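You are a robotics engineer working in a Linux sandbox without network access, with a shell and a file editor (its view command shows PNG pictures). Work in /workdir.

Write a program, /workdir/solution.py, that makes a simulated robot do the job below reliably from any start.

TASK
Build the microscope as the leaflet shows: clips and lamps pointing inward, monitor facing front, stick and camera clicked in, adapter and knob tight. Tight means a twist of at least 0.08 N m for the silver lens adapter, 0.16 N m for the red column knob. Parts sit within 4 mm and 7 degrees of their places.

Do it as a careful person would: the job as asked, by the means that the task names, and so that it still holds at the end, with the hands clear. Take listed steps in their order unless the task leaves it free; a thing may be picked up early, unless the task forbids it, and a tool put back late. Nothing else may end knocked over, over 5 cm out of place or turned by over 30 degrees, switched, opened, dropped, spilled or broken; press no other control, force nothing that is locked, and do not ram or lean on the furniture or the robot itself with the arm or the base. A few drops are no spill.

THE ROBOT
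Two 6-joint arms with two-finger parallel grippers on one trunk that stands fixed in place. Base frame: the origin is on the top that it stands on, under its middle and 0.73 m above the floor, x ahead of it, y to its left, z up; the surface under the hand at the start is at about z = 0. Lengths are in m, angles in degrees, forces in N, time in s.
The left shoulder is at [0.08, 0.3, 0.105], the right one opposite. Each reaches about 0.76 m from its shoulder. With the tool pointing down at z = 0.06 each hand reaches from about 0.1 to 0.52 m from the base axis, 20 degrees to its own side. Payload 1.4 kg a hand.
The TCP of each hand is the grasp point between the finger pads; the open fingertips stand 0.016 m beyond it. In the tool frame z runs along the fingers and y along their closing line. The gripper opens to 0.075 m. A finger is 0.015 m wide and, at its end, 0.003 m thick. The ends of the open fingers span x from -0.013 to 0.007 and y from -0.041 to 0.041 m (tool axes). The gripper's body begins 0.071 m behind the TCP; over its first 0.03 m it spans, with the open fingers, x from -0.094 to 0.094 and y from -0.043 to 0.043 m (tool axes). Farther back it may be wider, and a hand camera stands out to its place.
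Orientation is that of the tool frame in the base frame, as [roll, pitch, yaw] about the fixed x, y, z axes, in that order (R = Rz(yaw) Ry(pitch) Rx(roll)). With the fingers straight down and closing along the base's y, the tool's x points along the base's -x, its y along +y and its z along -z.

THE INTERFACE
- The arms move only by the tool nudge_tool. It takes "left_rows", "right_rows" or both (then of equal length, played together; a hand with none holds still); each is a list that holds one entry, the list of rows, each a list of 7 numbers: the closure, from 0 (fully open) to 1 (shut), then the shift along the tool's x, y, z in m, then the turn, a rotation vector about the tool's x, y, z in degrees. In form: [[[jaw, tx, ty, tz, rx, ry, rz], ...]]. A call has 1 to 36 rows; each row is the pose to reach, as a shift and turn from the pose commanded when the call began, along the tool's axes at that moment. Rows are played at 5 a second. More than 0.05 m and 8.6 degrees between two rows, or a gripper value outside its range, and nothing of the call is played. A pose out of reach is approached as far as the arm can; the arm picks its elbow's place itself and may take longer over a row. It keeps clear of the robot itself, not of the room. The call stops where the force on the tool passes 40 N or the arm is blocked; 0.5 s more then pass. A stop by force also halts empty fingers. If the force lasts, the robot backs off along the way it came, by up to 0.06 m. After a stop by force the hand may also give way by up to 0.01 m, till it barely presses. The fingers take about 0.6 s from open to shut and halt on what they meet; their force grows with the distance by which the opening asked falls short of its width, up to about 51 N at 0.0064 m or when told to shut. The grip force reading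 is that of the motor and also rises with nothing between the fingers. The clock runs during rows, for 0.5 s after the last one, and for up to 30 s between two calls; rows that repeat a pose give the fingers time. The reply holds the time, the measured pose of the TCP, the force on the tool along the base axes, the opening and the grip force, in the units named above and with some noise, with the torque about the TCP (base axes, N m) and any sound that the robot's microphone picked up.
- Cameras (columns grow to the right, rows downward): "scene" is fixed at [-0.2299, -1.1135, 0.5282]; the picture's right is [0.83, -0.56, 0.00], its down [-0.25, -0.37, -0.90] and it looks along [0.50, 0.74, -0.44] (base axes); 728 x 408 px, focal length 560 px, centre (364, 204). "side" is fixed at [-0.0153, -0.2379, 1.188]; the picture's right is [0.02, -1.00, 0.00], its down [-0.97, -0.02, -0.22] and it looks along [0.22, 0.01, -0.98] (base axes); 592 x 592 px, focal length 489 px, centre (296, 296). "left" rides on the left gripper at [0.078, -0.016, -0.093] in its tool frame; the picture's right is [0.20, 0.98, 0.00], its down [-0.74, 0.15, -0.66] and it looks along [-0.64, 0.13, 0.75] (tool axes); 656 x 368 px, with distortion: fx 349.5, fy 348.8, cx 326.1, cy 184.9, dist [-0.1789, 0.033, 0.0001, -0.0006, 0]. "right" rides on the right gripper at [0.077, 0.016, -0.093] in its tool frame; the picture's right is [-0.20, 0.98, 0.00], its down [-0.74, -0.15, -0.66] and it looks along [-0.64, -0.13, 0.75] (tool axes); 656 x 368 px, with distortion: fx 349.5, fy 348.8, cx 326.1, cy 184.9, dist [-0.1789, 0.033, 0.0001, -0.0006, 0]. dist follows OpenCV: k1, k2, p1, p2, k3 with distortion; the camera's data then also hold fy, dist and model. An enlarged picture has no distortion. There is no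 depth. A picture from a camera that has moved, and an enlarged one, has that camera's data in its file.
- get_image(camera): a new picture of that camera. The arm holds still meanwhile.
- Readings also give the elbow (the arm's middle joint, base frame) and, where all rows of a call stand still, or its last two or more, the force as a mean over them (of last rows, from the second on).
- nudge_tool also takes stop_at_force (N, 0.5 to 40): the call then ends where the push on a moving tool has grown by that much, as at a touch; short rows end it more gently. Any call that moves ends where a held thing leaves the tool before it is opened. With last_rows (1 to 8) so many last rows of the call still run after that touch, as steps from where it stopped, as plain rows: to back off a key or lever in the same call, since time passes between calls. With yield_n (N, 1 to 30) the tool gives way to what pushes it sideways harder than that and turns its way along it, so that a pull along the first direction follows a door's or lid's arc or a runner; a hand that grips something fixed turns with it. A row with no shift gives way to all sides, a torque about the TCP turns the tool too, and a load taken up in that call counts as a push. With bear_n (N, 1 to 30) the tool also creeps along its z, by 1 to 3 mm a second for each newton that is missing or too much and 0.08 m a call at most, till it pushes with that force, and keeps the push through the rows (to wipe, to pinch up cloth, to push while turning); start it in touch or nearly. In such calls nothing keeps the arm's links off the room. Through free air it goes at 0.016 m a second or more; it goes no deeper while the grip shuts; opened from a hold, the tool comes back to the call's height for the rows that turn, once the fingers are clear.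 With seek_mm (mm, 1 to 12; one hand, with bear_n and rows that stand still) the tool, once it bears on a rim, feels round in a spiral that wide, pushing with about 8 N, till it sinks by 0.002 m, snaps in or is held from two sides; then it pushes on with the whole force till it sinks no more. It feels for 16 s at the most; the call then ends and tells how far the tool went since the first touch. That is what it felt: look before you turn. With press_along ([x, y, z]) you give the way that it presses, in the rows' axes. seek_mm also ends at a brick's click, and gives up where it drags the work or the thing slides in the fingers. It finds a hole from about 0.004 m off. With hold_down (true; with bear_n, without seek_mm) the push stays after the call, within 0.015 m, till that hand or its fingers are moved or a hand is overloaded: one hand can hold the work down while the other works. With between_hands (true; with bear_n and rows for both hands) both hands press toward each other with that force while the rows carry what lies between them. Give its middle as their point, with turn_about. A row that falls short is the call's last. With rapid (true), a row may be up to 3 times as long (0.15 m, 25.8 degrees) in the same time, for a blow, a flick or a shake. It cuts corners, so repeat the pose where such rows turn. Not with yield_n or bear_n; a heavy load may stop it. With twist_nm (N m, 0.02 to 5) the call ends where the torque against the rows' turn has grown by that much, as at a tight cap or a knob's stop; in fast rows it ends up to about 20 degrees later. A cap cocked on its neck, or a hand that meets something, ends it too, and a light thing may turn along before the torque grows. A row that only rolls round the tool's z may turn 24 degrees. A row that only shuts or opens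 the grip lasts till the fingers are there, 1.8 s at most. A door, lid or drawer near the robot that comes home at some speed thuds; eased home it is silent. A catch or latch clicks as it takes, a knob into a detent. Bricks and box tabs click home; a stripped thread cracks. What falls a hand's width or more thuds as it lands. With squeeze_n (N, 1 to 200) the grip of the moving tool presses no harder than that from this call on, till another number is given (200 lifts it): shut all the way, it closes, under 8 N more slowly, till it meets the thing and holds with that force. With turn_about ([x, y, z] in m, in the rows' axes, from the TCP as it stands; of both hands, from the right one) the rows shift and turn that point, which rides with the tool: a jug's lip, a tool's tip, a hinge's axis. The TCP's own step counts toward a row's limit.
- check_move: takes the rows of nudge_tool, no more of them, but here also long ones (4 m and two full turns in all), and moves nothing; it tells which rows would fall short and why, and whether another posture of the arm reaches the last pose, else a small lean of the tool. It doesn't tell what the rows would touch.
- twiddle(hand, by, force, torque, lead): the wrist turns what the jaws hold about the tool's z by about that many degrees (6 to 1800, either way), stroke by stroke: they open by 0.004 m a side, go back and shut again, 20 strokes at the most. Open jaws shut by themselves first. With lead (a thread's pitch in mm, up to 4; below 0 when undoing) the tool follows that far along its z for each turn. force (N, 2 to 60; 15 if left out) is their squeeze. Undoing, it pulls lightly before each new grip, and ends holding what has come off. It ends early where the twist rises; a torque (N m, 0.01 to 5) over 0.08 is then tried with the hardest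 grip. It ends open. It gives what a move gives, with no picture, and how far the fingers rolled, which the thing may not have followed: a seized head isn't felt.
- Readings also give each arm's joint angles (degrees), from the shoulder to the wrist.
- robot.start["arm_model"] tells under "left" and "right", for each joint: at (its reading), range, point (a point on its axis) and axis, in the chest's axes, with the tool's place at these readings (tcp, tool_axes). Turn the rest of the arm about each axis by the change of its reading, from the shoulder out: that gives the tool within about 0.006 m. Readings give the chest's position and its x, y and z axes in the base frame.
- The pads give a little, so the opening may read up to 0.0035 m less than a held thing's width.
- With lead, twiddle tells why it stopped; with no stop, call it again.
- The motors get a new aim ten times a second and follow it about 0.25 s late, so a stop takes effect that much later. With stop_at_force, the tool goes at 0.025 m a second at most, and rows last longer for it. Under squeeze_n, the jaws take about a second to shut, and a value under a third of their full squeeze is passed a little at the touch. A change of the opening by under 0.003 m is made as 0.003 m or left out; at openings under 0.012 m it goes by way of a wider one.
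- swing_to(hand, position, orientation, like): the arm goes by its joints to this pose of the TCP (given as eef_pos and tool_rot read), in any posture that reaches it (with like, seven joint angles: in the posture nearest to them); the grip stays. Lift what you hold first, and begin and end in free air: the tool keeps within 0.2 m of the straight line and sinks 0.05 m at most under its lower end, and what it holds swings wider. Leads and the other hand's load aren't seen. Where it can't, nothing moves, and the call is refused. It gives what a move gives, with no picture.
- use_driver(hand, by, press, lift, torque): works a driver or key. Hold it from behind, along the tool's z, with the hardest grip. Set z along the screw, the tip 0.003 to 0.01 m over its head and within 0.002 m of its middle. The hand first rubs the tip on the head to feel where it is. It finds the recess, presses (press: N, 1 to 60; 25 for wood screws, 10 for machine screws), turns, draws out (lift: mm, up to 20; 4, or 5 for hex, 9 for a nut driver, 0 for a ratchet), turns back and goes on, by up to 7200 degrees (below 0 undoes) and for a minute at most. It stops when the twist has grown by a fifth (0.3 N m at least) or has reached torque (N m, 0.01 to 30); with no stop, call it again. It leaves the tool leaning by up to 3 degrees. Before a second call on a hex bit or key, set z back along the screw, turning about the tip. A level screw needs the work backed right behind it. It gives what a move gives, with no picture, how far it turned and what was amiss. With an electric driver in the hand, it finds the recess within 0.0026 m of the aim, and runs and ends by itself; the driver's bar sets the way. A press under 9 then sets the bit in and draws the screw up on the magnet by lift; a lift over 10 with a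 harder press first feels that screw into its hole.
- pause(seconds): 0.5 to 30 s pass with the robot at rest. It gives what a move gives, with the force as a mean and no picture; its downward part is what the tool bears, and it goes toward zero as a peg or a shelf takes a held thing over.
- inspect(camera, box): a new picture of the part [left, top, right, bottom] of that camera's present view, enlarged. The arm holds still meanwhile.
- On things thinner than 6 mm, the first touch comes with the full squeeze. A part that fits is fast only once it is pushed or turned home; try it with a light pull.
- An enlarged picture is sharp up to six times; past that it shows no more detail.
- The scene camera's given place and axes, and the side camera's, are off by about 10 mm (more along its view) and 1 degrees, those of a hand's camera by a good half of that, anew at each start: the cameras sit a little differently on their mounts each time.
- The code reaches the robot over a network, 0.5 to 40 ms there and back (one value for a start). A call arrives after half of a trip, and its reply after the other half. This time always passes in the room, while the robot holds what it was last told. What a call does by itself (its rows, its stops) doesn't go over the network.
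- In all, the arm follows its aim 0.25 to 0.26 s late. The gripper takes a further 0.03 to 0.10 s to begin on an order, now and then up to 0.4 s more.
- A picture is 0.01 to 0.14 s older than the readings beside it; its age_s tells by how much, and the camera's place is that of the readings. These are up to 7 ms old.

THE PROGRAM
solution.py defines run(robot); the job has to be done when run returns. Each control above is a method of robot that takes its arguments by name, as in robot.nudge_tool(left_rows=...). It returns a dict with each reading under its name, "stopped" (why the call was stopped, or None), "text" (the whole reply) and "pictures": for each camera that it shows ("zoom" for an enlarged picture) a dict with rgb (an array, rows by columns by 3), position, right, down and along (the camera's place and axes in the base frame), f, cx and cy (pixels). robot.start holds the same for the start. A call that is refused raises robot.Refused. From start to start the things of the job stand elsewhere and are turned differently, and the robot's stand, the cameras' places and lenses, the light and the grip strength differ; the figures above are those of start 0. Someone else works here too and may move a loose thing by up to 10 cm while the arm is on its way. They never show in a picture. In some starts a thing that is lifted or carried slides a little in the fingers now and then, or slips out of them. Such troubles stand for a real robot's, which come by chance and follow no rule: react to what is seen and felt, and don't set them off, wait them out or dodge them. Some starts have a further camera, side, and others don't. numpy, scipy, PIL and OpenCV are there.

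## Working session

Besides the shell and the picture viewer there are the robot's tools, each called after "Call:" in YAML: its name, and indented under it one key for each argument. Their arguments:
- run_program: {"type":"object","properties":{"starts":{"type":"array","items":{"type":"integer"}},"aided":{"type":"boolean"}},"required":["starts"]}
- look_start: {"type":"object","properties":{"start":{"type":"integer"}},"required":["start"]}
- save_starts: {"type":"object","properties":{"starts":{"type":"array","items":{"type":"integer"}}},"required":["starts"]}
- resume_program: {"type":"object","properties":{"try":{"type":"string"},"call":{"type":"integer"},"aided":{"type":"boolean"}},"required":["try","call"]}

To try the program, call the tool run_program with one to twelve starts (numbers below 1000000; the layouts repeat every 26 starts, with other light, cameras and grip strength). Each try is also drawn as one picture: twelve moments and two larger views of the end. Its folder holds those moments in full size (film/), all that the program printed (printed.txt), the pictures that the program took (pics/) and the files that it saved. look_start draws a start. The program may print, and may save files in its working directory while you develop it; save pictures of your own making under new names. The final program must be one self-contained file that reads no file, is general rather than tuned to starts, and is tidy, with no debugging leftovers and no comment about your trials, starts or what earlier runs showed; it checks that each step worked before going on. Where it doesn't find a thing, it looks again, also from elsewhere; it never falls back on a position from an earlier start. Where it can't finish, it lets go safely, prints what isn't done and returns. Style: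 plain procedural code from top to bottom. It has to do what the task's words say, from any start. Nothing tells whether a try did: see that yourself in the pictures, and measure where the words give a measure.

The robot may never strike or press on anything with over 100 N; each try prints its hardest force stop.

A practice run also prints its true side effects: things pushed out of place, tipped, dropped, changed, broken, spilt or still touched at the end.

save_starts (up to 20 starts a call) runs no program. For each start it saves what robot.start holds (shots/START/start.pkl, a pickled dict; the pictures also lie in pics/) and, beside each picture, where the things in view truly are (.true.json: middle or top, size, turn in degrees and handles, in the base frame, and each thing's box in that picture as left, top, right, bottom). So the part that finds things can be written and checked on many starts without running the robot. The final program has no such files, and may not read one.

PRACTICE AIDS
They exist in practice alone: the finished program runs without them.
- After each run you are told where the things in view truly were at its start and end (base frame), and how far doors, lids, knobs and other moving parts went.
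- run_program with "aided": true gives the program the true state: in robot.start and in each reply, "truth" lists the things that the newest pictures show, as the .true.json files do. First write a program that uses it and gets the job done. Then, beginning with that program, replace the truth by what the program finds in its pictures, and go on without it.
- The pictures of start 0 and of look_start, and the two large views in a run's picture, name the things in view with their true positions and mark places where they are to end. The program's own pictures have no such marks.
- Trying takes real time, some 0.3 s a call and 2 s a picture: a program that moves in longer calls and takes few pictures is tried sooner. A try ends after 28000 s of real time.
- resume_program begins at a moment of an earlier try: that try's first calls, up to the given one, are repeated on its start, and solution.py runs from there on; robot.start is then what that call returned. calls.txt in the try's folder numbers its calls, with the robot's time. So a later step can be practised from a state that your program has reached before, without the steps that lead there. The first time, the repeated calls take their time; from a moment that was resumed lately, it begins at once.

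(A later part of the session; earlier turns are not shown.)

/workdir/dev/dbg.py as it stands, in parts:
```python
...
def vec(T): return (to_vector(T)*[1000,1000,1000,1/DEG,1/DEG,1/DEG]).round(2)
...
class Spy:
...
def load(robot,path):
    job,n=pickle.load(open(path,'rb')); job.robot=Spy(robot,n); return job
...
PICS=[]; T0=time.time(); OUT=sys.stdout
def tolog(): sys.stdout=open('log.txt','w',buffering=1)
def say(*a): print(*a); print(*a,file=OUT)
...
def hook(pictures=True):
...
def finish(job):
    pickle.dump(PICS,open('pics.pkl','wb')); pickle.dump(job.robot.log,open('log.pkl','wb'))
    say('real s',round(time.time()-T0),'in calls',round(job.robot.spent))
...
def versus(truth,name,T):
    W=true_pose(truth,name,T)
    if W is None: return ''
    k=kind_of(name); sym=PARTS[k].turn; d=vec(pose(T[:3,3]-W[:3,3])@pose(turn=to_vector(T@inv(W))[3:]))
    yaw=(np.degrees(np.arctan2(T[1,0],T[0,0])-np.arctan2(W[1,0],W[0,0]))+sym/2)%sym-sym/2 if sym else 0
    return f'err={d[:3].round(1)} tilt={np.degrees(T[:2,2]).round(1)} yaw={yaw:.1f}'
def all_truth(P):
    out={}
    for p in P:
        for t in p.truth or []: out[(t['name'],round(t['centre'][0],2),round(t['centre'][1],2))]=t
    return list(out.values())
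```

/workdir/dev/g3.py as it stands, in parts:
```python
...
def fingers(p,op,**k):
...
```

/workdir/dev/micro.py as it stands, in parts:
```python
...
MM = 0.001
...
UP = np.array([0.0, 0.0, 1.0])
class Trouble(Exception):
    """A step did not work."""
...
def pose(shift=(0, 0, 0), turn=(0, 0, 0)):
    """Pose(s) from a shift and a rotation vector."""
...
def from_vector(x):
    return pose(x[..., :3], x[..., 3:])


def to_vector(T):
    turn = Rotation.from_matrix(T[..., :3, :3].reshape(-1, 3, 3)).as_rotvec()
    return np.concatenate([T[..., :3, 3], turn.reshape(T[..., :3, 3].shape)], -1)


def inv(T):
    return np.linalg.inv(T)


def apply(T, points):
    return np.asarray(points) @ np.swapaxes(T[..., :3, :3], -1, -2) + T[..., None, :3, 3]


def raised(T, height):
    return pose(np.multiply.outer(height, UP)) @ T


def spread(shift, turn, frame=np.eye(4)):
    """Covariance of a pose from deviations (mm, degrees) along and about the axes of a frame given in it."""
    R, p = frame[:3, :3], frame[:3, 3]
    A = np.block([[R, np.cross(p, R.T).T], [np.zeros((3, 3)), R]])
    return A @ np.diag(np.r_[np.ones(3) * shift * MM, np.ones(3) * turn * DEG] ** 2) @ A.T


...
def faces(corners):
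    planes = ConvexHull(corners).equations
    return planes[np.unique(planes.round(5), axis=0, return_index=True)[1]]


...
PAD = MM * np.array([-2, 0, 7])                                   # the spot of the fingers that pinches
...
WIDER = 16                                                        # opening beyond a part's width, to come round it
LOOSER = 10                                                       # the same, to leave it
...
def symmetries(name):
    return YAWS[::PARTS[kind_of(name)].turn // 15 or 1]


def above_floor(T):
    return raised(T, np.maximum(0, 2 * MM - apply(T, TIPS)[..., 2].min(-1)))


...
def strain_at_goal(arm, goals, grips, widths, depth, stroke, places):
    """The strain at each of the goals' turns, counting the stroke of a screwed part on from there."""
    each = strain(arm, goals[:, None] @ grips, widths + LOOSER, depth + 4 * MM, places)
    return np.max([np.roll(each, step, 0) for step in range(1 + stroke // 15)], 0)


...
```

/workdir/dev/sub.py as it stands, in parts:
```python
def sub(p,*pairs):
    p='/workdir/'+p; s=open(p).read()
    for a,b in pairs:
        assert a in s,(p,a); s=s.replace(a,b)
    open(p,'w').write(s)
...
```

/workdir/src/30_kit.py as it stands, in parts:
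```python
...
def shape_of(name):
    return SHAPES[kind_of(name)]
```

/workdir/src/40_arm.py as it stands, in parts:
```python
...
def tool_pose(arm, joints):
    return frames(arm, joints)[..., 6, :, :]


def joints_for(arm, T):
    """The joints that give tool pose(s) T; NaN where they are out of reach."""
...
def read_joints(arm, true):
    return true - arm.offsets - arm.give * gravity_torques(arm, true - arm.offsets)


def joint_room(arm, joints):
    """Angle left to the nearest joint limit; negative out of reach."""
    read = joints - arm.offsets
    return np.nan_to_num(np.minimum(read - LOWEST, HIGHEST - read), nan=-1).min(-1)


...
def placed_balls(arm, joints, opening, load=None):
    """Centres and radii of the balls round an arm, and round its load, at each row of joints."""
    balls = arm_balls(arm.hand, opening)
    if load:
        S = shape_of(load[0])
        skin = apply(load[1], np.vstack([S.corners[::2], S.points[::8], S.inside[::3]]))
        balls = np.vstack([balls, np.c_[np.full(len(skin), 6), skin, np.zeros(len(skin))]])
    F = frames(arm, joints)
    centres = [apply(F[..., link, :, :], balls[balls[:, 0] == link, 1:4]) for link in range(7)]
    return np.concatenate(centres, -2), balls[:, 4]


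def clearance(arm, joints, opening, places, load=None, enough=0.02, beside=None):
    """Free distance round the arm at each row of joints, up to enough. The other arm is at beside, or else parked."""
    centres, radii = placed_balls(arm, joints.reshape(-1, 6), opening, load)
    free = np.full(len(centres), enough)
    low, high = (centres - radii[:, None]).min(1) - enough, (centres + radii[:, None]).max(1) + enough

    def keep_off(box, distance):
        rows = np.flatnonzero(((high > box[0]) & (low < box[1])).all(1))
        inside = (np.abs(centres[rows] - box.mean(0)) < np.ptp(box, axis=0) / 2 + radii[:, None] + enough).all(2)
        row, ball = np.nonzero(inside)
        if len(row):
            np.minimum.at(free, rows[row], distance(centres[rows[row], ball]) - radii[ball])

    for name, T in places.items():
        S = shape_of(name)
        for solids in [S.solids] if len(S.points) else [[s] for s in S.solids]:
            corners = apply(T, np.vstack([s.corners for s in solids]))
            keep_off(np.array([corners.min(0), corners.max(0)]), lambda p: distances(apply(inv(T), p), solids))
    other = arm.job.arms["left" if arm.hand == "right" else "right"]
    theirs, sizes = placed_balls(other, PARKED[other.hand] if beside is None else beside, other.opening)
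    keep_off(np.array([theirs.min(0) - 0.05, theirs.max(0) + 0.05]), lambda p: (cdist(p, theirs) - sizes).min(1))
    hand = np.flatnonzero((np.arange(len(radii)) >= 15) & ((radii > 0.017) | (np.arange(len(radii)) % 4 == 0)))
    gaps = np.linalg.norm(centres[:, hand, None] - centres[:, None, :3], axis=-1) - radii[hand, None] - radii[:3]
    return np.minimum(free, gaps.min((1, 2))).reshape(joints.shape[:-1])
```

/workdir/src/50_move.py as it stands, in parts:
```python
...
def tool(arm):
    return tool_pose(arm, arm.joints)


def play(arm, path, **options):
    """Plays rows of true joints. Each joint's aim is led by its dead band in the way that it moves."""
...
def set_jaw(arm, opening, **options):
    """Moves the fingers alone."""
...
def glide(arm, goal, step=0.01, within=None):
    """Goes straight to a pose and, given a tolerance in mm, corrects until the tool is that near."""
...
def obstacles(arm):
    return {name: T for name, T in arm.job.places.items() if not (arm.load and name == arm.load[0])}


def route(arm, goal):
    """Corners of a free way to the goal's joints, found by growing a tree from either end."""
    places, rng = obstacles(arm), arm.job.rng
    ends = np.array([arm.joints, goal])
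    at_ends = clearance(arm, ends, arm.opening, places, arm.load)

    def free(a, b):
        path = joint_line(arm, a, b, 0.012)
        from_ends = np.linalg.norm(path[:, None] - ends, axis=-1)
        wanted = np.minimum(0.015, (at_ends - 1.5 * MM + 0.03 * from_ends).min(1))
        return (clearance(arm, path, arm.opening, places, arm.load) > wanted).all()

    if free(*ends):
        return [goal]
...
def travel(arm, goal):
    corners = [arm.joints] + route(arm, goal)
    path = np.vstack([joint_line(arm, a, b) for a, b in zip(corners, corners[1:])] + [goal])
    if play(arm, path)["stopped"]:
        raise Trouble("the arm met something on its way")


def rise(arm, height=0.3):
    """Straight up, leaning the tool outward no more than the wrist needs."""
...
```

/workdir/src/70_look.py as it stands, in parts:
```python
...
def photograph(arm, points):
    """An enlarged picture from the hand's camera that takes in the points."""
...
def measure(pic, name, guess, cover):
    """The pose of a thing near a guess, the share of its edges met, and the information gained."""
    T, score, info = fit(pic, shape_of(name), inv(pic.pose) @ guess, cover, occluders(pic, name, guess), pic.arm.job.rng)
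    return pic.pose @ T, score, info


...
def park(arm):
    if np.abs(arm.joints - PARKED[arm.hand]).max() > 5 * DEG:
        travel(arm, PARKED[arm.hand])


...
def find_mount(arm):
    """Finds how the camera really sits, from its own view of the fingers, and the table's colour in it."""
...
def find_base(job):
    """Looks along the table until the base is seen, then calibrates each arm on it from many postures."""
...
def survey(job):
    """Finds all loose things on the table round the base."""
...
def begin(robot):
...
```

```bash
cd /workdir; cat src/70_look.py
```

```text
# ---------------------------------------------------------------------------------------------------
# Looking: pictures, calibration and the search for the parts
# ---------------------------------------------------------------------------------------------------

def picture_pose(picture):
    axes = np.array([picture["right"], picture["down"], picture["along"]]).T
    return pose(picture["position"], Rotation.from_matrix(axes).as_rotvec())


def camera_pose(arm, joints):
    return tool_pose(arm, joints) @ arm.mount


def photograph(arm, points):
    """An enlarged picture from the hand's camera that takes in the points."""
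    lens = arm.lens
    size = np.array(lens["rgb"].shape[1::-1])
    C = apply(inv(camera_pose(arm, arm.joints)), points)
    xy = np.clip(C[:, :2] / np.maximum(C[:, 2:], 0.02), -1.2, 1.2)
    r2 = (xy ** 2).sum(1, keepdims=True)
    pixels = xy * (1 + lens["dist"][0] * r2 + lens["dist"][1] * r2 ** 2) * lens["f"] + (lens["cx"], lens["cy"])
    low, high = np.clip(pixels.min(0) - 10, 0, size), np.clip(pixels.max(0) + 10, 0, size)
    half = np.maximum((high - low) / 2, size / 10)
    middle = np.clip((low + high) / 2, half, size - half)
    box = np.r_[middle - half, middle + half].round().astype(int).tolist()
    zoom = arm.job.robot.inspect(camera=arm.hand, box=box)["pictures"]["zoom"]
    read = joints_for(arm.stated, picture_pose(zoom) @ inv(arm.stated.mount))
    return SimpleNamespace(soft=cv2.GaussianBlur(np.asarray(zoom["rgb"], np.float32), (0, 0), 0.7), f=zoom["f"],
                           centre=np.array([zoom["cx"], zoom["cy"]]) - 0.5, size=np.array(zoom["rgb"].shape[1::-1]),
                           arm=arm, read=read, pose=camera_pose(arm, true_joints(arm, read)), table=arm.table,
                           fingers=finger_shape(arm.opening), robot=robot_balls(arm.job), maps={})


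def robot_balls(job):
    return np.vstack([np.column_stack(placed_balls(arm, arm.joints, arm.opening)) for arm in job.arms.values()])


def open_view(pic):
    """Where the picture shows something other than the robot."""
    if "open" not in pic.maps:
        mask = np.ones(pic.size[::-1], np.float32)
        centres = apply(inv(pic.pose), pic.robot[:, :3])
        for centre, radius in zip(centres, pic.robot[:, 3] + 2 * MM):
            if centre[2] > 2.5 * radius and np.abs(centre[:2]).max() < 1.5 * centre[2]:
                cv2.circle(mask, project(pic, centre).astype(int).tolist(), int(radius * pic.f / centre[2]), 0, -1)
        pic.maps["open"] = mask
    return pic.maps["open"]


def occluders(pic, name, T):
    """The fingers and the known things that may stand between the camera and a thing at T."""
    job = pic.arm.job
    places = job.places | {part: T @ place for part, place in CONTENTS.get(name, {}).items() if part not in job.taken}
    if pic.arm.load:
        places[pic.arm.load[0]] = pic.pose @ inv(pic.arm.mount) @ pic.arm.load[1]
    target = project(pic, apply(inv(pic.pose) @ T, shape_of(name).corners))
    things = [(pic.fingers, inv(pic.arm.mount), 0.7 * MM)]
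    for other, place in places.items():
        S, seen = shape_of(other), inv(pic.pose) @ place
        pixels = project(pic, apply(seen, S.corners))
        if other != name and len(S.points) and (pixels.min(0) < target.max(0)).all() and (pixels.max(0) > target.min(0)).all():
            things.append((S, seen, 0.7 * MM))
    return things


def measure(pic, name, guess, cover):
    """The pose of a thing near a guess, the share of its edges met, and the information gained."""
    T, score, info = fit(pic, shape_of(name), inv(pic.pose) @ guess, cover, occluders(pic, name, guess), pic.arm.job.rng)
    return pic.pose @ T, score, info


def viewpoints(arm, target, near, far):
    """Safe joints from which the camera sees a point from above, clear of the fingers and of the arm."""
    low, high = (0, 0.1, 0, near, 10 * DEG, -0.3), (2 * np.pi, 58 * DEG, 2 * np.pi, far, 16 * DEG, 0.3)
    around, slant, roll, distance, up, aside = arm.job.rng.uniform(low, high, (12000, 6)).T
    camera = (pose(target, np.outer(around, UP)) @ pose(turn=np.outer(slant, (0, 1, 0)))
              @ pose(np.outer(distance, UP), np.outer(roll, UP)) @ FINGERS_DOWN @ pose(turn=np.c_[-up, aside, 0 * up]))
    joints = joints_for(arm, camera @ inv(arm.mount))
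    joints = joints[joint_room(arm, joints) > 5 * DEG]
    joints = joints[swing_is_safe(arm, joints)][:700]
    if len(joints):
        joints = joints[clearance(arm, joints, arm.opening, obstacles(arm), arm.load) > 0.019]
        centres, radii = placed_balls(arm, joints, arm.opening)
        sight = np.linspace(camera_pose(arm, joints)[:, :3, 3], target, 12, axis=1)[:, 2:]
        gaps = np.linalg.norm(centres[:, None, :15] - sight[:, :, None], axis=-1) - radii[:15]
        joints = joints[gaps.min((1, 2)) > 0.03]
    return joints


def park(arm):
    if np.abs(arm.joints - PARKED[arm.hand]).max() > 5 * DEG:
        travel(arm, PARKED[arm.hand])


def make_room(arm):
    """Parks the other arm."""
    for other in arm.job.arms.values():
        if other is not arm:
            park(other)


def views_of(job, target, half, count):
    """Wide pictures of a square of the table, from different sides."""
    by_reach = sorted(job.arms.values(), key=lambda a: abs(np.linalg.norm(target - SHOULDERS[a.hand]) - 0.33))
    for arm, far in zip(by_reach * 2, (0.48, 0.48, 0.7, 0.7)):
        make_room(arm)
        options = viewpoints(arm, target, 0.3, far)
        if len(options) > 5:
            break
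    else:
        return []
    set_jaw(arm, 0)
    ways = camera_pose(arm, options)[:, :3, 3] - target
    ways /= np.linalg.norm(ways, axis=1, keepdims=True)
    merit, pics = ways[:, 2].copy(), []
    for _ in range(count):
        best = np.argmax(merit - 0.05 * np.abs(options - arm.joints).max(1))
        travel(arm, options[best])
        pics.append(photograph(arm, target + half * np.array([(1, 1, 0), (1, -1, 0), (-1, 1, 0), (-1, -1, 0)])))
        merit -= np.maximum(0, 0.6 - np.linalg.norm(ways - ways[best], axis=1))
    return pics


def find_mount(arm):
    """Finds how the camera really sits, from its own view of the fingers, and the table's colour in it."""
    for target in ((0.35, 0.1, 0), (0.3, 0.0, 0), (0.4, 0.2, 0)):
        target = np.array(target) * (1, np.sign(SHOULDERS[arm.hand][1]), 1)
        options = viewpoints(arm, target, 0.35, 0.55)
        travel(arm, options[np.abs(options - arm.joints).max(1).argmin()])
        set_jaw(arm, 60)
        pic = photograph(arm, apply(camera_pose(arm, arm.joints), [(-0.8, -0.55, 1), (0.8, 0.5, 1)]))
        T, score, _ = fit(pic, pic.fingers, inv(arm.stated.mount), spread(6, 0.4), [], arm.job.rng)
        colours = np.log(pic.soft[::4, ::4].reshape(-1, 3) + 4)
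        colours = colours[colours.mean(1) > np.percentile(colours.mean(1), 35)]
        green = colours @ (-0.5, 1, -0.5)
        arm.table = np.exp(np.median(colours[green > np.percentile(green, 60)], 0)) - 4
        if score > 0.55:
            arm.mount = arm.seen_mount = inv(T)
            return
    raise Trouble(f"the {arm.hand} camera does not see its fingers")


def calibrate(job):
    """Fits the joints' offsets and give, the cameras' mounts, the arms' feet and the base's place to all views of it."""
    sizes = np.r_[DEG * np.array([0.6, 0.9, 0.9, 3, 3, 3, 0, 0.06, 0.07, 0.2, 0.3, 0.2]), [0.7 * MM] * 3, [0.25 * DEG] * 3,
                  [10 * MM] * 3, 0.3 * DEG, 0.6 * DEG, 0]
    start = job.places["base"]

    def misfit(x):
        job.places["base"], out = start @ at(20 * x[0], 20 * x[1], 0, 2 * x[2]), [0.01 * x[:3], x[3:]]
        for arm, v in zip(job.arms.values(), x[3:].reshape(2, -1) * sizes):
            arm.offsets, arm.give, arm.mount = v[:6], GIVE + v[6:12], from_vector(v[12:18]) @ arm.seen_mount
            arm.foot = arm.stated.foot @ from_vector(v[18:])
            gap = tool_pose(arm, true_joints(arm, HOME)) - tool_pose(arm.stated, HOME)
            out.append(gap[:3, 3] / (2 * MM, 2 * MM, 4 * MM))
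            if arm.sightings:
                read, seen, weight = map(np.array, zip(*arm.sightings))
                error = to_vector(inv(camera_pose(arm, true_joints(arm, read)) @ seen) @ job.places["base"])
                out.append((weight @ error[..., None]).ravel())
        return np.concatenate(out)

    job.calibration = least_squares(misfit, np.r_[0, 0, 0, job.calibration[3:]], loss="soft_l1", f_scale=2, max_nfev=12).x
    misfit(job.calibration)
    for arm in job.arms.values():
        arm.joints = true_joints(arm, arm.read)


def note_sighting(pic, T, info):
    seen = inv(pic.pose) @ T
    cover = 4 * inv(info + inv(spread(30, 10))) + spread(0.3, 0.12, inv(seen) @ inv(pic.arm.mount)) + spread(0.3, 0.05)
    pic.arm.sightings.append((pic.read, seen, np.linalg.cholesky(inv(cover)).T))
    calibrate(pic.arm.job)


def likely_poses(pics, name, middle, half, yaws, rest=np.eye(4)):
    """The best places on the table for a thing, by its colours in all pictures and by other colours around it."""
    cell, pad = 3 * MM, 50
    xs, ys = (m + cell * np.arange(-int(h / cell) - pad, int(h / cell) + pad) for m, h in zip(middle, half))
    layers = {}

    def layer(colour, level):
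        if (colour, level) not in layers:
            grid = np.stack(np.broadcast_arrays(xs[:, None], ys, 0.012 * level + 0.003), -1).astype(np.float32)
            total, weight = 0, 0.2
            for pic in pics:
                key = (level, *middle, *half)
                if key not in pic.maps:
                    pic.maps[key] = project(pic, apply(inv(pic.pose), grid)).astype(np.float32)
                seen = cv2.remap(open_view(pic), pic.maps[key], None, cv2.INTER_NEAREST)
                total = total + seen * cv2.remap(colour_map(pic, colour), pic.maps[key], None, cv2.INTER_LINEAR)
                weight = weight + seen
            layers[colour, level] = total / weight
        return layers[colour, level]

    S = shape_of(name)
    corners, inside = apply(rest, S.corners), apply(rest, S.inside)
    angles = np.arange(24) * np.pi / 12
    ways = np.c_[np.cos(angles), np.sin(angles), 0 * angles]
    body = inside.mean(0) * (1, 1, 0)
    halo = body + ways * (((corners - body) @ ways.T).max(0) + 4 * MM)[:, None]
    probes = [(inside, S.colours, 1 / len(inside)), (halo, ["any"] * len(halo), -1 / len(halo))]
    for part, place in CONTENTS.get(name, {}).items():
        if part not in pics[0].arm.job.taken:
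            probes.append((apply(place, shape_of(part).inside), shape_of(part).colours, 0.15 / len(shape_of(part).inside)))
    merit = np.zeros((len(yaws), len(xs) - 2 * pad, len(ys) - 2 * pad), np.float32)
    for plane, yaw in zip(merit, yaws):
        for points, colours, weight in probes:
            for (x, y, z), colour in zip(apply(at(yaw=yaw), points), colours):
                i, j = np.clip([pad + round(x / cell), pad + round(y / cell)], 0, 2 * pad)
                plane += weight * layer(colour, int(max(z, 0) / 0.012))[i:i + plane.shape[0], j:j + plane.shape[1]]
    found = []
    while len(found) < 40 and merit.max() > 0.15:
        k, i, j = np.unravel_index(merit.argmax(), merit.shape)
        found.append((pose((xs[i + pad], ys[j + pad], 0), yaws[k] * DEG * UP) @ rest, float(merit[k, i, j])))
        alike = np.abs((np.array(yaws) - yaws[k] + 180) % 360 - 180) < 100
        merit[alike, max(0, i - 6):i + 7, max(0, j - 6):j + 7] = -1
    return found


def find_base(job):
    """Looks along the table until the base is seen, then calibrates each arm on it from many postures."""
    for x, y in ((0.3, -0.22), (0.3, 0.05), (0.3, 0.25), (0.3, -0.4), (0.3, -0.1)) * 2:
        for pic in views_of(job, np.array([x, y, 0]), 0.22, 1):
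            guesses = likely_poses([pic], "base", (x, y), (0.12, 0.2), range(-20, 21, 5))[:2]
            fits = [measure(pic, "base", T, spread((8, 8, 12), (2.5, 2.5, 4))) for T, _ in guesses]
            T, score, info = max(fits, key=lambda f: f[1], default=(None, 0, None))
            if score > 0.45:
                job.places["base"] = pose(T[:3, 3] * (1, 1, 0), to_vector(T)[5] * UP)
                note_sighting(pic, T, info)
        if "base" in job.places:
            break
    else:
        raise Trouble("the base was not found")
    del job.places["anything"]
    for arm in (pic.arm, *[other for other in job.arms.values() if other is not pic.arm]):
        make_room(arm)
        set_jaw(arm, 0)
        base = job.places["surroundings"] = job.places["loose parts"] = job.places["base"]
        options = viewpoints(arm, apply(base, [(0.01, 0, 0.04)])[0], 0.24, 0.44)
        apart = np.minimum(np.linalg.norm(options - arm.joints, axis=1), 1)
        for count in range(min(14, len(options))):
            best = np.argmax(apart - 0.25 * np.abs(options - arm.joints).max(1))
            distance = np.linalg.norm(options - options[best], axis=1)
            apart = distance if count == 0 else np.minimum(apart, distance)
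            travel(arm, options[best])
            base, doubt = job.places["base"], max(0.25, 0.7 ** len(arm.sightings))
            pic = photograph(arm, apply(base, 1.1 * SHAPES["base"].corners))
            T, score, info = measure(pic, "base", base, spread(14 * doubt, 3 * doubt, inv(base) @ pic.pose))
            if score > 0.45:
                note_sighting(pic, T, info)
        if len(arm.sightings) < 6:
            raise Trouble(f"the {arm.hand} arm could not be calibrated")
    job.places["surroundings"] = job.places["loose parts"] = job.places["base"]


def overlaps(job, name, T):
    """Whether a thing at T would stand in something that is known."""
    inside = apply(T, shape_of(name).inside)
    return any(distances(apply(inv(place), inside), shape_of(other).solids).min() < -3 * MM for other, place in job.places.items()
               if other not in (name, "loose parts", "surroundings", *CONTENTS.get(name, ())))


def confirm(pics, name, guess):
    """Fits a thing in the three pictures that show it best; gives its mean pose and the mean share of edges met."""
    S = shape_of(name)
    shown = []
    for pic in pics:
        points = apply(inv(pic.pose) @ guess, S.corners)
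        share = np.mean(in_frame(pic, points) * sample(pic, open_view(pic), points))
        shown.append(share ** 4 * pic.f / abs(points[:, 2].mean()) if share > 0.6 else 0)
    pics = [pics[i] for i in np.argsort(shown)[-3:] if shown[i]]
    T, score, _ = max((measure(pic, name, guess, spread((6, 6, 1.5), (0.5, 0.5, 12))) for pic in pics),
                      key=lambda f: f[1], default=(guess, 0, None))
    if score < 0.3:
        return T, score / 2
    fits = [measure(pic, name, T, spread((2.5, 2.5, 1), (0.5, 0.5, 2))) for pic in pics]
    scores = np.array([f[1] for f in fits]) + 1e-3
    return T @ from_vector(np.average([to_vector(inv(T) @ f[0]) for f in fits], 0, scores ** 4)), scores.mean()


def spot(job, pics, name, middle, half):
    """Looks for a loose thing in pictures of a part of the table, and notes its place. Tells whether it was found."""
    turn = PARTS[kind_of(name)].turn
    yaws = to_vector(job.places["base"])[5] / DEG + (np.arange(-turn / 2, turn / 2, 7.5) if turn else np.zeros(1))
    guesses = [(T, merit) for T, merit in likely_poses(pics, name, middle, half, yaws) if not overlaps(job, name, T)]
    fits = [(*confirm(pics, name, T), merit) for T, merit in guesses[:6] if merit > guesses[0][1] - 0.25]
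    T, score, merit = max(fits, key=lambda f: f[1] + 0.5 * f[2], default=(None, 0, 0))
    job.note = [(round(f[1], 2), round(f[2], 2)) for f in fits]
    if score < 0.3:
        return False
    job.places[name] = T
    for part, place in CONTENTS.get(name, {}).items():
        if part not in job.taken:
            job.places[part] = T @ place
    return True


def survey(job):
    """Finds all loose things on the table round the base."""
    base, pics = job.places["base"], []
    for shift in (0, 0.04, -0.04):
        for y, x in ((0.34, -0.07), (0.34, 0.16), (0.15, 0.16), (0.15, -0.07), (-0.22, -0.07), (-0.22, 0.16),
                     (-0.44, 0.16), (-0.44, -0.07)):
            pics += views_of(job, apply(base, [(x + shift, y + shift, 0)])[0], 0.135, 2)
        for name in LOOSE:
            if name not in job.places:
                spot(job, pics, name, base[:2, 3] + (0.04, -0.06), (0.28, 0.5))
        if all(name in job.places for name in LOOSE):
            del job.places["loose parts"]
            return
    raise Trouble("not found: " + ", ".join(name for name in LOOSE if name not in job.places))


def begin(robot):
    job = SimpleNamespace(robot=robot, rng=np.random.default_rng(0), arms={}, calibration=np.zeros(51), taken=[],
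                          places={"fixtures": np.eye(4), "anything": np.eye(4)})
    for hand in SHOULDERS:
        lens = robot.start["pictures"][hand]
        mount = inv(read_pose(robot.start, hand)) @ picture_pose(lens)
        stated = SimpleNamespace(foot=pose(SHOULDERS[hand]), mount=mount)
        job.arms[hand] = SimpleNamespace(job=job, hand=hand, lens=lens, stated=stated, foot=stated.foot, seen_mount=mount,
                                         mount=mount, offsets=np.zeros(6), give=GIVE, sightings=[],
                                         table=np.full(3, 128.0), lead=np.zeros(6), jaw=FULL_OPENING, load=None)
    take_readings(job, robot.start)
    return job
```

```bash
cd /workdir; cat dev/dbg.py solution.py dev/fake.py dev/p1.py dev/lay.py dev/sub.py dev/build.sh
```

```text
"""dev helpers: logging hooks, drawing, state save/restore"""
import os; os.environ.setdefault('OPENBLAS_NUM_THREADS','1'); os.environ.setdefault('OMP_NUM_THREADS','1')
import sys,time,pickle,copy,traceback
sys.path.insert(0,'/workdir/dev')
import micro as m
from micro import *
from mont import mont
np.set_printoptions(precision=3,suppress=True,linewidth=170)
cv2.setNumThreads(1)
def vec(T): return (to_vector(T)*[1000,1000,1000,1/DEG,1/DEG,1/DEG]).round(2)
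def draw(pic,items,scale=1.0,text=''):
    im=np.clip(pic.soft[...,::-1],0,255).astype(np.uint8); g=np.log(0.5)/np.log(max(0.1,min(0.5,im.mean()/255))); im=(255*(im/255.)**g).astype(np.uint8)
    im=cv2.resize(im,None,fx=scale,fy=scale,interpolation=cv2.INTER_CUBIC)
    for S,T,others,col in items:
        P,n=visible_edges(pic,S,T,others)
        for x,y in (project(pic,apply(T,P))+0.5)*scale-0.5: cv2.circle(im,(int(x*8),int(y*8)),7,col,-1,cv2.LINE_AA,3)
    cv2.putText(im,text,(4,im.shape[0]-8),0,0.55,(255,0,255),2)
    return im
class Spy:
    def __init__(s,robot,n=0): s._r=robot; s.n=n; s.start=robot.start; s.Refused=robot.Refused; s.last=robot.start; s.truth=robot.start.get('truth'); s.spent=0; s.log=[]; s.zoom=None
    def __getattr__(s,k):
        f=getattr(s._r,k)
        def g(**kw):
            t=time.time(); r=f(**kw); s.spent+=time.time()-t; s.n+=1; s.last=r
            if r.get('truth'): s.truth=r['truth']
            if 'zoom' in (r.get('pictures') or {}): s.zoom=r['pictures']['zoom']
            s.log.append((s.n,k,kw,{a:b for a,b in r.items() if a not in('pictures','arm_model')}))
            extra=[l for l in r.get('text','').split('\n') if l and not l.startswith(('time_s','left_','right_','chest','left joints allow','right joints allow')) and k!='inspect']
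            if r.get('stopped') or extra: print(f'   [{s.n}] {k}',r.get('stopped'),extra)
            return r
        return g
def save(job,name):
    r=job.robot; job.robot=None; pickle.dump((job,r.n),open(name+'.pkl','wb')); job.robot=r; print(f'[{r.n}] saved {name}')
def load(robot,path):
    job,n=pickle.load(open(path,'rb')); job.robot=Spy(robot,n); return job
def slim(pic):
    p=copy.copy(pic); p.maps={}; p.soft=pic.soft.round().astype(np.uint8); p.hand=pic.arm.hand; p.arm=None; return p
PICS=[]; T0=time.time(); OUT=sys.stdout
def tolog(): sys.stdout=open('log.txt','w',buffering=1)
def say(*a): print(*a); print(*a,file=OUT)
def revive(run,state='surveyed'):
    job,n=pickle.load(open(f'/workdir/runs/{run}/{state}.pkl','rb')); P=pickle.load(open(f'/workdir/runs/{run}/pics.pkl','rb'))
    for p in P: p.soft=p.soft.astype(np.float32); p.arm=job.arms[p.hand]
    if len(job.calibration)<51:
        for a in job.arms.values(): a.stated=SimpleNamespace(foot=pose(SHOULDERS[a.hand]),mount=a.stated_mount); a.foot=a.stated.foot
        job.calibration=np.zeros(51); job.taken=[]
        for _ in range(3): calibrate(job)
        for p in P: p.pose=camera_pose(p.arm,true_joints(p.arm,p.read))
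    return job,P

def hook(pictures=True):
    os.makedirs('fits',exist_ok=True)
    fit0,photo0,measure0=m.fit,m.photograph,m.measure
    def photo(arm,points):
        pic=photo0(arm,points); pic.n=arm.job.robot.n; pic.truth=arm.job.robot.truth; pic.load=arm.load; pic.places=dict(arm.job.places); pic.mount=arm.mount; PICS.append(slim(pic)); return pic
    def meas(pic,name,guess,cover):
        T,score,info=measure0(pic,name,guess,cover); d=vec(inv(guess)@T)
        if not getattr(m,'QUIET',False):
            print(f'   [{pic.n}] {pic.arm.hand[0]} {name} {score:.2f} d={d.round(1)}')
            if pictures:
                o=occluders(pic,name,T); cv2.imwrite(f'fits/{pic.n:04d}_{name.replace(" ","_")}.jpg',draw(pic,[(shape_of(name),inv(pic.pose)@T,o,(0,255,255))],1,f'{pic.n} {name} {score:.2f}'))
        return T,score,info
    m.photograph,m.measure=photo,meas
def finish(job):
    pickle.dump(PICS,open('pics.pkl','wb')); pickle.dump(job.robot.log,open('log.pkl','wb'))
    say('real s',round(time.time()-T0),'in calls',round(job.robot.spent))
TRUE={'plate':('blue stage plate',0,(0,0,-5)),'clip':('stage clip',0,(-11.4,0,-7)),'long sleeve':('long column sleeve',0,(0,0,-39)),'short sleeve':('short column sleeve',0,(0,0,-23)),
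 'focus arm':('focus arm',90,(49.7,0,-14)),'bracket':('grey monitor bracket',0,(-64.5,0,-11)),'lamp':('spot lamp',0,(-10.5,0,-33)),'stick':('red memory stick',90,(0,0,-13)),
 'lens':('zoom lens',0,(0,0,-46)),'adapter':('silver lens adapter',0,(0,0,-12)),'camera':('blue camera',0,(0,0,-21)),'knob':('red column knob',0,(0,0,-9)),'monitor':('small monitor',90,(0,0,-40))}
def true_pose(truth,name,near):
    k=kind_of(name)
    if k not in TRUE or not truth: return None
    n,dy,off=TRUE[k]; c=[pose(t['centre'],(t['yaw']+dy)*DEG*UP)@at(*off) for t in truth if t['name']==n]
    return min(c,key=lambda T:np.linalg.norm(T[:3,3]-near[:3,3]),default=None)
def versus(truth,name,T):
    W=true_pose(truth,name,T)
    if W is None: return ''
    k=kind_of(name); sym=PARTS[k].turn; d=vec(pose(T[:3,3]-W[:3,3])@pose(turn=to_vector(T@inv(W))[3:]))
    yaw=(np.degrees(np.arctan2(T[1,0],T[0,0])-np.arctan2(W[1,0],W[0,0]))+sym/2)%sym-sym/2 if sym else 0
    return f'err={d[:3].round(1)} tilt={np.degrees(T[:2,2]).round(1)} yaw={yaw:.1f}'
def all_truth(P):
    out={}
    for p in P:
        for t in p.truth or []: out[(t['name'],round(t['centre'][0],2),round(t['centre'][1],2))]=t
    return list(out.values())
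import sys; sys.path.insert(0,'/workdir/dev')
from dbg import *
def run(robot):
    hook(); job=begin(Spy(robot))
    try:
        for arm in job.arms.values(): rise(arm)
        for arm in job.arms.values():
            make_room(arm); find_mount(arm); print(arm.hand,'mount',vec(inv(arm.stated_mount)@arm.mount),arm.table)
        find_base(job); print('base',vec(job.places['base']))
        for arm in job.arms.values():
            read,seen,w=map(np.array,zip(*arm.sightings)); e=vec(inv(camera_pose(arm,true_joints(arm,read))@seen)@job.places['base'])
            print(arm.hand,len(read),'offs',arm.offsets/DEG,'give',arm.give/DEG,'mount',vec(arm.mount@inv(arm.seen_mount)),'res',np.median(abs(e),0))
        save(job,'calibrated')
        for y in (0.34,0.15,-0.22,-0.44):
            for x in (-0.07,0.16):
                views_of(job,apply(job.places['base'],[(x,y,0)])[0],0.135,2)
        save(job,'surveyed')
    except Exception: traceback.print_exc(file=sys.stdout)
    finish(job)
from dbg import *
class Fake:
    Refused=Exception
    def __init__(s,n):
        s.start=pickle.load(open(f'/workdir/shots/{n}/start.pkl','rb')); s.r=dict(s.start)
    def nudge_tool(s,**kw):
        for h in SHOULDERS:
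            if h+'_rows' in kw:
                rows=np.array(kw[h+'_rows'][0]); T=pose(rows[:,1:4],rows[:,4:]*DEG); D=to_vector(inv(np.concatenate([[np.eye(4)],T[:-1]]))@T)
                assert len(rows)<=36 and np.linalg.norm(D[:,:3],axis=1).max()<0.05 and np.linalg.norm(D[:,3:],axis=1).max()<8.6*DEG,D
                T=read_pose(s.r,h)@T[-1]; s.r[h+'_eef_pos']=T[:3,3]; s.r[h+'_tool_rot']=Rotation.from_matrix(T[:3,:3]).as_euler('xyz',degrees=True); s.r[h+'_opening']=0.075*(1-rows[-1,0])
        return dict(s.r,text='')
if __name__=='__main__':
  for n in (0,1,5,20):
    job=begin(Spy(Fake(n))); t=time.time()
    for arm in job.arms.values(): rise(arm)
    for arm in job.arms.values():
        make_room(arm); o=viewpoints(arm,np.array([0.35,0.1*np.sign(SHOULDERS[arm.hand][1]),0]),0.35,0.55); travel(arm,o[0]); print(len(o),time.time()-t)
    for y in (-0.25,0.1,-0.08):
        arm=nearer_arm(job,np.array([0.28,y,0])); print(arm.hand,len(viewpoints(arm,np.array([0.28,y,0]),0.3,0.48)))
    del job.places['anything']; job.places['base']=job.places['surroundings']=job.places['loose parts']=at(260,-310)
    for arm in job.arms.values():
        make_room(arm); o=viewpoints(arm,np.array([0.27,-0.31,0.04]),0.24,0.44); print(arm.hand,len(o),o.std(0)/DEG,time.time()-t)
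        for q in o[:5]: travel(arm,q)
    print(time.time()-t,job.robot.n)
from lay import *
BASES=pickle.load(open('/workdir/dev/bases.pkl','rb'))
def scene(s):
    job=begin(Spy(Fake(s))); del job.places['anything']; L=layout(s); job.places['base']=job.places['surroundings']=BASES[s]
    lamps=sorted((L['first lamp'],L['second lamp']),key=lambda T:T[1,3]); L['first lamp'],L['second lamp']=lamps
    job.places.update(L); job.places['holder']=lamps[0]@at(z=-18); job.places['stand']=L['monitor']@at(z=-5)
    for a in job.arms.values(): a.joints=PARKED[a.hand]
    return job
def words(p):
    tilt=lambda g:np.degrees(np.arctan2(g[2,0],-g[2,2]))
    return f'{p.arm.hand[0]}{-tilt(p.grip):+.0f}'+(f'>{p.receiver.arm.hand[0]}{-tilt(p.receiver.grip):+.0f}' if p.receiver else '')+('_' if p.rest is not None else '')
if __name__=='__main__':
  for s in map(int,sys.argv[1:]):
    job=scene(s); t=time.time(); line=f'{s:2d} '; done=[]
    for kind,parent,seat,depth,turn in LEAFLET:
        goal=job.places[parent]@seat; a=(goal,depth*MM,45 if kind in('adapter','knob') else 0)
        p,name=min(((plan_moves(job,n,*a),n) for n in list(job.places) if kind_of(n)==kind and n not in done),key=lambda c:c[0].cost); done.append(name)
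        line+=f'{kind[:3]} {p.cost:.1f} {words(p)}'
        if p.rest is not None and np.isfinite(p.cost): job.places[name]=p.rest; line+=words(plan_moves(job,name,*a))
        line+='|'; job.places[name]=goal
    print(line,round(time.time()-t),flush=True)
from dbg import *
import json,glob
from fake import Fake
def layout(s):
    truth=[]
    for f in glob.glob(f'/workdir/shots/{s}/pics/*.true.json'):
        T=json.load(open(f)); truth+=T if isinstance(T,list) else T['things']
    out={}
    for k,(nm,dy,off) in TRUE.items():
        c=[]
        for t in truth:
            if t['name']==nm:
                T=pose(t['centre'],(t['yaw']+dy)*DEG*UP)@at(*off)
                if all(np.linalg.norm(T[:3,3]-U[:3,3])>0.01 for U in c): c.append(T)
        for T,pre in zip(c,('first ','second ') if k in('clip','lamp') else ('',)): out[pre+k]=T
    return out
if __name__=='__main__':
    L0=layout(0); B0=np.array([0.2659,-0.321])
    for s in range(26):
        L=layout(s); d=np.array([L[k][:2,3]-L0[k][:2,3] for k in L if k in L0 and 'clip' not in k and 'lamp' not in k])
        print(s,len(L),((B0+np.median(d,0))*1000).round(),(np.abs(d-np.median(d,0)).max(0)*1000).round(),[k for k in L0 if k not in L], {k:round(vec(L[k])[5]) for k in ('stick','first lamp','monitor','bracket','focus arm') if k in L})
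def sub(p,*pairs):
    p='/workdir/'+p; s=open(p).read()
    for a,b in pairs:
        assert a in s,(p,a); s=s.replace(a,b)
    open(p,'w').write(s)
def between(p,a,b,new):
    """replace text from marker a up to (not including) marker b"""
    p='/workdir/'+p; s=open(p).read(); i=s.index(a); j=s.index(b,i+1) if b else len(s)
    open(p,'w').write(s[:i]+new+s[j:])
#!/bin/bash
cat /workdir/src/[0-9]*.py > /workdir/dev/micro.py
```

View /workdir/start0/pics/000_scene.png

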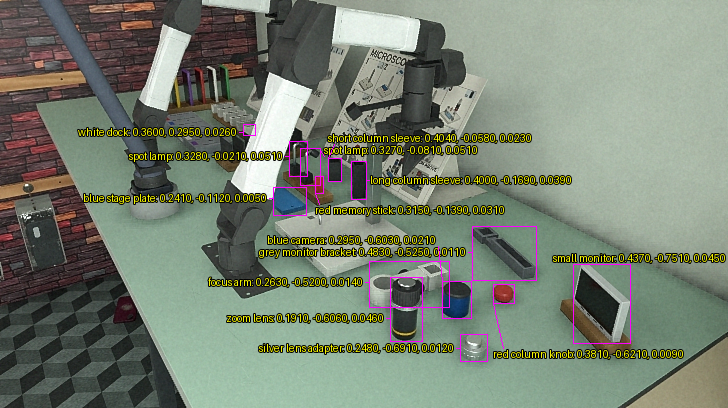

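```bash
cd /workdir; ls runs runs/011_start0 tmp pics | head -120; python3 -c "
import json
T=json.load(open('shots/0/pics/000_side.true.json')) if __import__('os').path.exists('shots/0/pics/000_side.true.json') else None
T=T if isinstance(T,list) else T['things']
for t in T: print({k:v for k,v in t.items() if k not in('box',)})
"
```

```text
pics:

runs:
003_start5
004_start5
005_start5
006_start5
007_start1
007_start2
007_start20
007_start21
008_start18
008_start21
009_start15
010_start15
010_start3
011_start0
011_start18

runs/011_start0:
calibrated.pkl
calls.txt
film
film.png
fits
log.pkl
pics
pics.pkl
printed.txt
solution.py
surveyed.pkl

tmp:
a.jpg
a.png
a.txt
b.png
b.txt
baseT.pkl
basep.pkl
c.png
c1_011_start0.pkl
c1_011_start18.pkl
calq.pkl
fing.pkl
fit_adapter.png
fit_arm.png
fit_bracket.png
fit_camera.png
fit_clip.png
fit_holder.png
fit_knob.png
fit_lamp.png
fit_lens.png
fit_long.png
fit_monitor.png
fit_plate.png
fit_short.png
fit_stand.png
fit_stick.png
o6_0.jpg
o6_12.jpg
o6_4.jpg
o6_8.jpg
{'name': 'blue stage plate', 'centre': [0.241, -0.112, 0.005], 'size': [0.11, 0.056, 0.01], 'yaw': -90.0, 'tilt': 0, 'foot_top_z': [0.0, 0.01]}
{'name': 'stage clip', 'centre': [0.267, -0.005, 0.007], 'size': [0.038, 0.015, 0.014], 'yaw': -101.0, 'tilt': 0, 'foot_top_z': [0.0, 0.014]}
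{'name': 'spot lamp', 'centre': [0.328, -0.021, 0.051], 'size': [0.043, 0.022, 0.09], 'yaw': -1.0, 'tilt': 0, 'foot_top_z': [0.006, 0.096]}
{'name': 'stage clip', 'centre': [0.163, -0.121, 0.007], 'size': [0.038, 0.015, 0.014], 'yaw': -60.0, 'tilt': 0, 'foot_top_z': [0.0, 0.014]}
{'name': 'spot lamp', 'centre': [0.327, -0.081, 0.051], 'size': [0.043, 0.022, 0.09], 'yaw': -1.0, 'tilt': 0, 'foot_top_z': [0.006, 0.096]}
{'name': 'long column sleeve', 'centre': [0.4, -0.169, 0.039], 'size': [0.03, 0.03, 0.078], 'yaw': -115.0, 'tilt': 0, 'foot_top_z': [0.0, 0.078]}
{'name': 'short column sleeve', 'centre': [0.404, -0.058, 0.023], 'size': [0.03, 0.03, 0.046], 'yaw': -120.0, 'tilt': 0, 'foot_top_z': [0.0, 0.046]}
{'name': 'focus arm', 'centre': [0.263, -0.52, 0.014], 'size': [0.05, 0.137, 0.028], 'yaw': -96.0, 'tilt': 0, 'foot_top_z': [0.0, 0.028]}
{'name': 'zoom lens', 'centre': [0.191, -0.606, 0.046], 'size': [0.046, 0.046, 0.092], 'yaw': -68.0, 'tilt': 0, 'foot_top_z': [0.0, 0.092]}
{'name': 'grey monitor bracket', 'centre': [0.483, -0.525, 0.011], 'size': [0.165, 0.036, 0.022], 'yaw': -105.0, 'tilt': 0, 'foot_top_z': [0.0, 0.022]}
{'name': 'small monitor', 'centre': [0.437, -0.751, 0.045], 'size': [0.1, 0.014, 0.08], 'yaw': -110.0, 'tilt': 0, 'foot_top_z': [0.005, 0.085]}
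{'name': 'red memory stick', 'centre': [0.315, -0.139, 0.031], 'size': [0.009, 0.018, 0.046], 'yaw': -91.0, 'tilt': 0, 'foot_top_z': [0.008, 0.054]}
{'name': 'silver lens adapter', 'centre': [0.248, -0.691, 0.012], 'size': [0.036, 0.036, 0.024], 'yaw': -97.0, 'tilt': 0, 'foot_top_z': [0.0, 0.024]}
{'name': 'blue camera', 'centre': [0.295, -0.603, 0.021], 'size': [0.042, 0.042, 0.041], 'yaw': -63.0, 'tilt': 0, 'foot_top_z': [0.0, 0.041]}
{'name': 'red column knob', 'centre': [0.381, -0.621, 0.009], 'size': [0.032, 0.031, 0.018], 'yaw': -113.0, 'tilt': 0, 'foot_top_z': [0.0, 0.018]}
{'name': 'white dock', 'centre': [0.36, 0.295, 0.026], 'size': [0.018, 0.066, 0.034], 'yaw': -90.0, 'tilt': 0, 'foot_top_z': [0.009, 0.043]}
```

```bash
cd /workdir; python3 - <<'E'
import sys; sys.path.insert(0,'dev')
from sub import *
sub('src/40_arm.py',
("""    other = arm.job.arms["left" if arm.hand == "right" else "right"]
    theirs,""","""    other = other_arm(arm)
    theirs,"""),
("""def clearance(arm,""","""def other_arm(arm):
    return arm.job.arms["left" if arm.hand == "right" else "right"]


def clearance(arm,"""),
("""        S = shape_of(load[0])
        skin = apply(load[1], np""","""        S = shape_of(load.name)
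        skin = apply(load.pose, np"""))
sub('src/50_move.py',
("not (arm.load and name == arm.load[0])","not (arm.load and name == arm.load.name)"),
("""    places, rng = obstacles(arm), arm.job.rng
    ends = np.array([arm.joints, goal])
    at_ends = clearance(arm, ends, arm.opening, places, arm.load)
""","""    rng, ends = arm.job.rng, np.array([arm.joints, goal])
    at_ends = room_at(arm, ends)
"""),
("(clearance(arm, path, arm.opening, places, arm.load) > wanted)","(room_at(arm, path) > wanted)"),
("""def route(arm, goal):""","""def room_at(arm, joints):
    return clearance(arm, joints, arm.opening, obstacles(arm), arm.load, beside=other_arm(arm).joints)


def route(arm, goal):"""))
sub('src/70_look.py',
("places[pic.arm.load[0]] = pic.pose @ inv(pic.arm.mount) @ pic.arm.load[1]","places[pic.arm.load.name] = pic.pose @ inv(pic.arm.mount) @ pic.arm.load.pose"),
("joints[clearance(arm, joints, arm.opening, obstacles(arm), arm.load) > 0.019]","joints[room_at(arm, joints) > 0.019]"),
('''def make_room(arm):
    """Parks the other arm."""
    for other in arm.job.arms.values():
        if other is not arm:
            park(other)
''','''def make_room(arm):
    park(other_arm(arm))
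'''),
("    job.note = [(round(f[1], 2), round(f[2], 2)) for f in fits]\n",""),
("guesses[:6]","guesses[:10]"))
E
cat > src/90_hands.py <<'E'
# ---------------------------------------------------------------------------------------------------
# Taking parts, passing them on and putting them down
# ---------------------------------------------------------------------------------------------------

def sight(arm, name, guess, cover):
    """The pose of a thing in a new picture, and the share of its edges met."""
    return measure(photograph(arm, apply(guess, shape_of(name).corners)), name, guess, cover)[:2]


def backed(T, distance):
    return T @ pose(-distance * UP)


def come_in(arm, name, place, grip, width, cover):
    """Brings the open hand round a part, looking at it on the way."""
    set_jaw(arm, width + WIDER)
    stops = [backed(above_floor(place @ grip), back) for back in (0.1, 0.07, 0.035)]
    joints = joints_for(arm, np.array(stops))
    usable = joint_room(arm, joints) > 0
    usable[usable] = room_at(arm, joints[usable]) > 4 * MM
    far = 0 if usable.all() else 1 if usable[1:].all() else 2
    travel(arm, joints[far])
    for back in (0.035, 0):
        place, score = sight(arm, name, place, cover)
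        if score < 0.35:
            raise Trouble(f"the {name} is not where it was")
        glide(arm, backed(above_floor(place @ grip), back), within=None if back else 1)
    return place


def close_on(arm, name, grip, width):
    set_jaw(arm, 0)
    if not width - 4.5 < arm.opening < width + 2:
        raise Trouble(f"the {name} is not between the fingers")
    arm.load = SimpleNamespace(name=name, grip=grip, width=width, pose=inv(grip))
    see_load(arm)


def see_load(arm):
    """Finds how the part sits in the fingers. It can only slide along their faces."""
    load = arm.load
    if arm.opening < load.width - 4.5:
        raise Trouble(f"the {load.name} slipped out")
    guess = from_vector(to_vector(load.pose @ load.grip) * (1, 0, 1, 0, 1, 0)) @ inv(load.grip)
    T, score = sight(arm, load.name, tool(arm) @ guess, spread((2.5, 0.4, 2.5), (0.4, 3, 0.4), inv(guess) @ pose(PAD)))
    if score < 0.3:
        raise Trouble(f"the {load.name} is not seen in the fingers")
    load.pose = inv(tool(arm)) @ T
    arm.job.places[load.name] = T


def let_go(arm):
    """Opens the fingers and draws them back."""
    load, arm.load = arm.load, None
    arm.job.places[load.name] = tool(arm) @ load.pose
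    set_jaw(arm, load.width + LOOSER)
    glide(arm, backed(tool(arm), 0.035))


def take(job, name, plan):
    arm = plan.arm
    make_room(arm)
    come_in(arm, name, plan.place, plan.grip, plan.width, spread((4, 4, 1.5), (0.5, 0.5, 4)))
    close_on(arm, name, plan.grip, plan.width)
    job.taken.append(name)
    glide(arm, raised(tool(arm), 0.03), step=0.005)
    see_load(arm)


def hand_over(giver, receiver):
    name, taker = giver.load.name, receiver.arm
    travel(giver, joints_for(giver, receiver.place @ inv(giver.load.pose)))
    see_load(giver)
    come_in(taker, name, giver.job.places[name], receiver.grip, receiver.width, spread(3, 1))
    close_on(taker, name, receiver.grip, receiver.width)
    let_go(giver)
    see_load(taker)
    park(giver)


def press(arm, force, **options):
    """Lets the tool sink straight down until it pushes with a force."""
    here, below = tool_pose(arm.stated, read_joints(arm, joints_for(arm, raised(tool(arm), np.array([0, -0.01])))))
    way = (inv(here) @ below)[:3, 3]
    return play(arm, [arm.joints] * 8, bear_n=force, press_along=(way / np.linalg.norm(way)).tolist(), **options)


def put_down(arm, rest):
    travel(arm, joints_for(arm, raised(rest, 0.03) @ inv(arm.load.pose)))
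    see_load(arm)
    glide(arm, raised(rest, 3 * MM) @ inv(arm.load.pose))
    press(arm, 3)
    let_go(arm)


# ---------------------------------------------------------------------------------------------------
# Putting parts in
# ---------------------------------------------------------------------------------------------------

def see_seat(arm, parent, seat):
    """The seat's pose as the hand's camera finds it from here."""
    guess = arm.job.places[parent]
    near = apply(guess @ seat, 0.08 * np.array(list(product((-1, 1), repeat=3))))
    pic = photograph(arm, np.vstack([near, apply(guess, shape_of(parent).corners)]))
    cover = spread(1.5, 0.3, inv(guess) @ pic.pose) + spread(0.3, (0.3, 0.3, 0.3) if parent != "base" else 0.05)
    T, score, _ = measure(pic, parent, guess, cover)
    return (T if score > 0.3 else guess) @ seat


def line_up(arm, parent, seat, height):
    """Holds the part at a height over its seat, correcting by sight. Gives the seat's pose."""
    for _ in range(4):
        see_load(arm)
        goal = see_seat(arm, parent, seat)
        aim = raised(goal, height) @ inv(arm.load.pose)
        miss = to_vector(inv(raised(goal, height)) @ tool(arm) @ arm.load.pose)
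        if np.linalg.norm(miss * [1, 1, 0.3, 0.04, 0.04, 0.04]) < 0.7 * MM:
            break
        glide(arm, aim, within=0.5)
    return goal


def height_over(arm, goal):
    return (inv(goal) @ tool(arm) @ arm.load.pose)[2, 3]


def best_turn(arm, goal, depth, stroke):
    """The turn of the held part in its seat that suits the arm best."""
    turns = symmetries(arm.load.name)
    costs = strain_at_goal(arm, goal @ turns, inv(arm.load.pose)[None], np.array([arm.load.width]), depth, stroke, obstacles(arm))
    return turns[costs[:, 0].argmin()]


def insert(arm, parent, seat, depth, stroke):
    job = arm.job
    seat = seat @ best_turn(arm, job.places[parent] @ seat, depth, stroke)
    travel(arm, joints_for(arm, raised(job.places[parent] @ seat, depth + 5 * MM) @ inv(arm.load.pose)))
    goal = line_up(arm, parent, seat, depth + 4 * MM)
    press(arm, 10, seek_mm=4)
    return seat, goal
E
cd dev; sh build.sh; python3 - <<'E'
from sub import *
sub('dev/dbg.py',("""def save(job,name):
    r=job.robot; job.robot=None; pickle.dump((job,r.n),open(name+'.pkl','wb')); job.robot=r; print(f'[{r.n}] saved {name}')""",
"""def save(job,name):
    r=job.robot; job.robot=None; pickle.dump((job,r.n),open(name+'.pkl','wb')); job.robot=r; say(f'[{r.n}] saved {name}')"""),
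("pic.load=arm.load;","pic.load=copy.copy(arm.load);"),
("print(f'   [{pic.n}] {pic.arm.hand[0]} {name} {score:.2f} d={d.round(1)}')","print(f'   [{pic.n}] {pic.arm.hand[0]} {name} {score:.2f} d={d.round(1)}',versus(pic.truth,name,T))"))
E
cat > /workdir/solution.py <<'E'
import sys; sys.path.insert(0,'/workdir/dev')
from dbg import *
def run(robot):
    hook(); tolog(); job=begin(Spy(robot))
    try:
        for arm in job.arms.values(): rise(arm)
        for arm in job.arms.values():
            make_room(arm); find_mount(arm)
        find_base(job); say('base',vec(job.places['base']))
        m.QUIET=True; survey(job); m.QUIET=False
        truth=all_truth(PICS)
        for n,T in job.places.items(): print(n,vec(T),versus(truth,n,T))
        save(job,'surveyed')
    except Exception: traceback.print_exc(file=OUT)
    finish(job)
E
```

```text
(no output)
```

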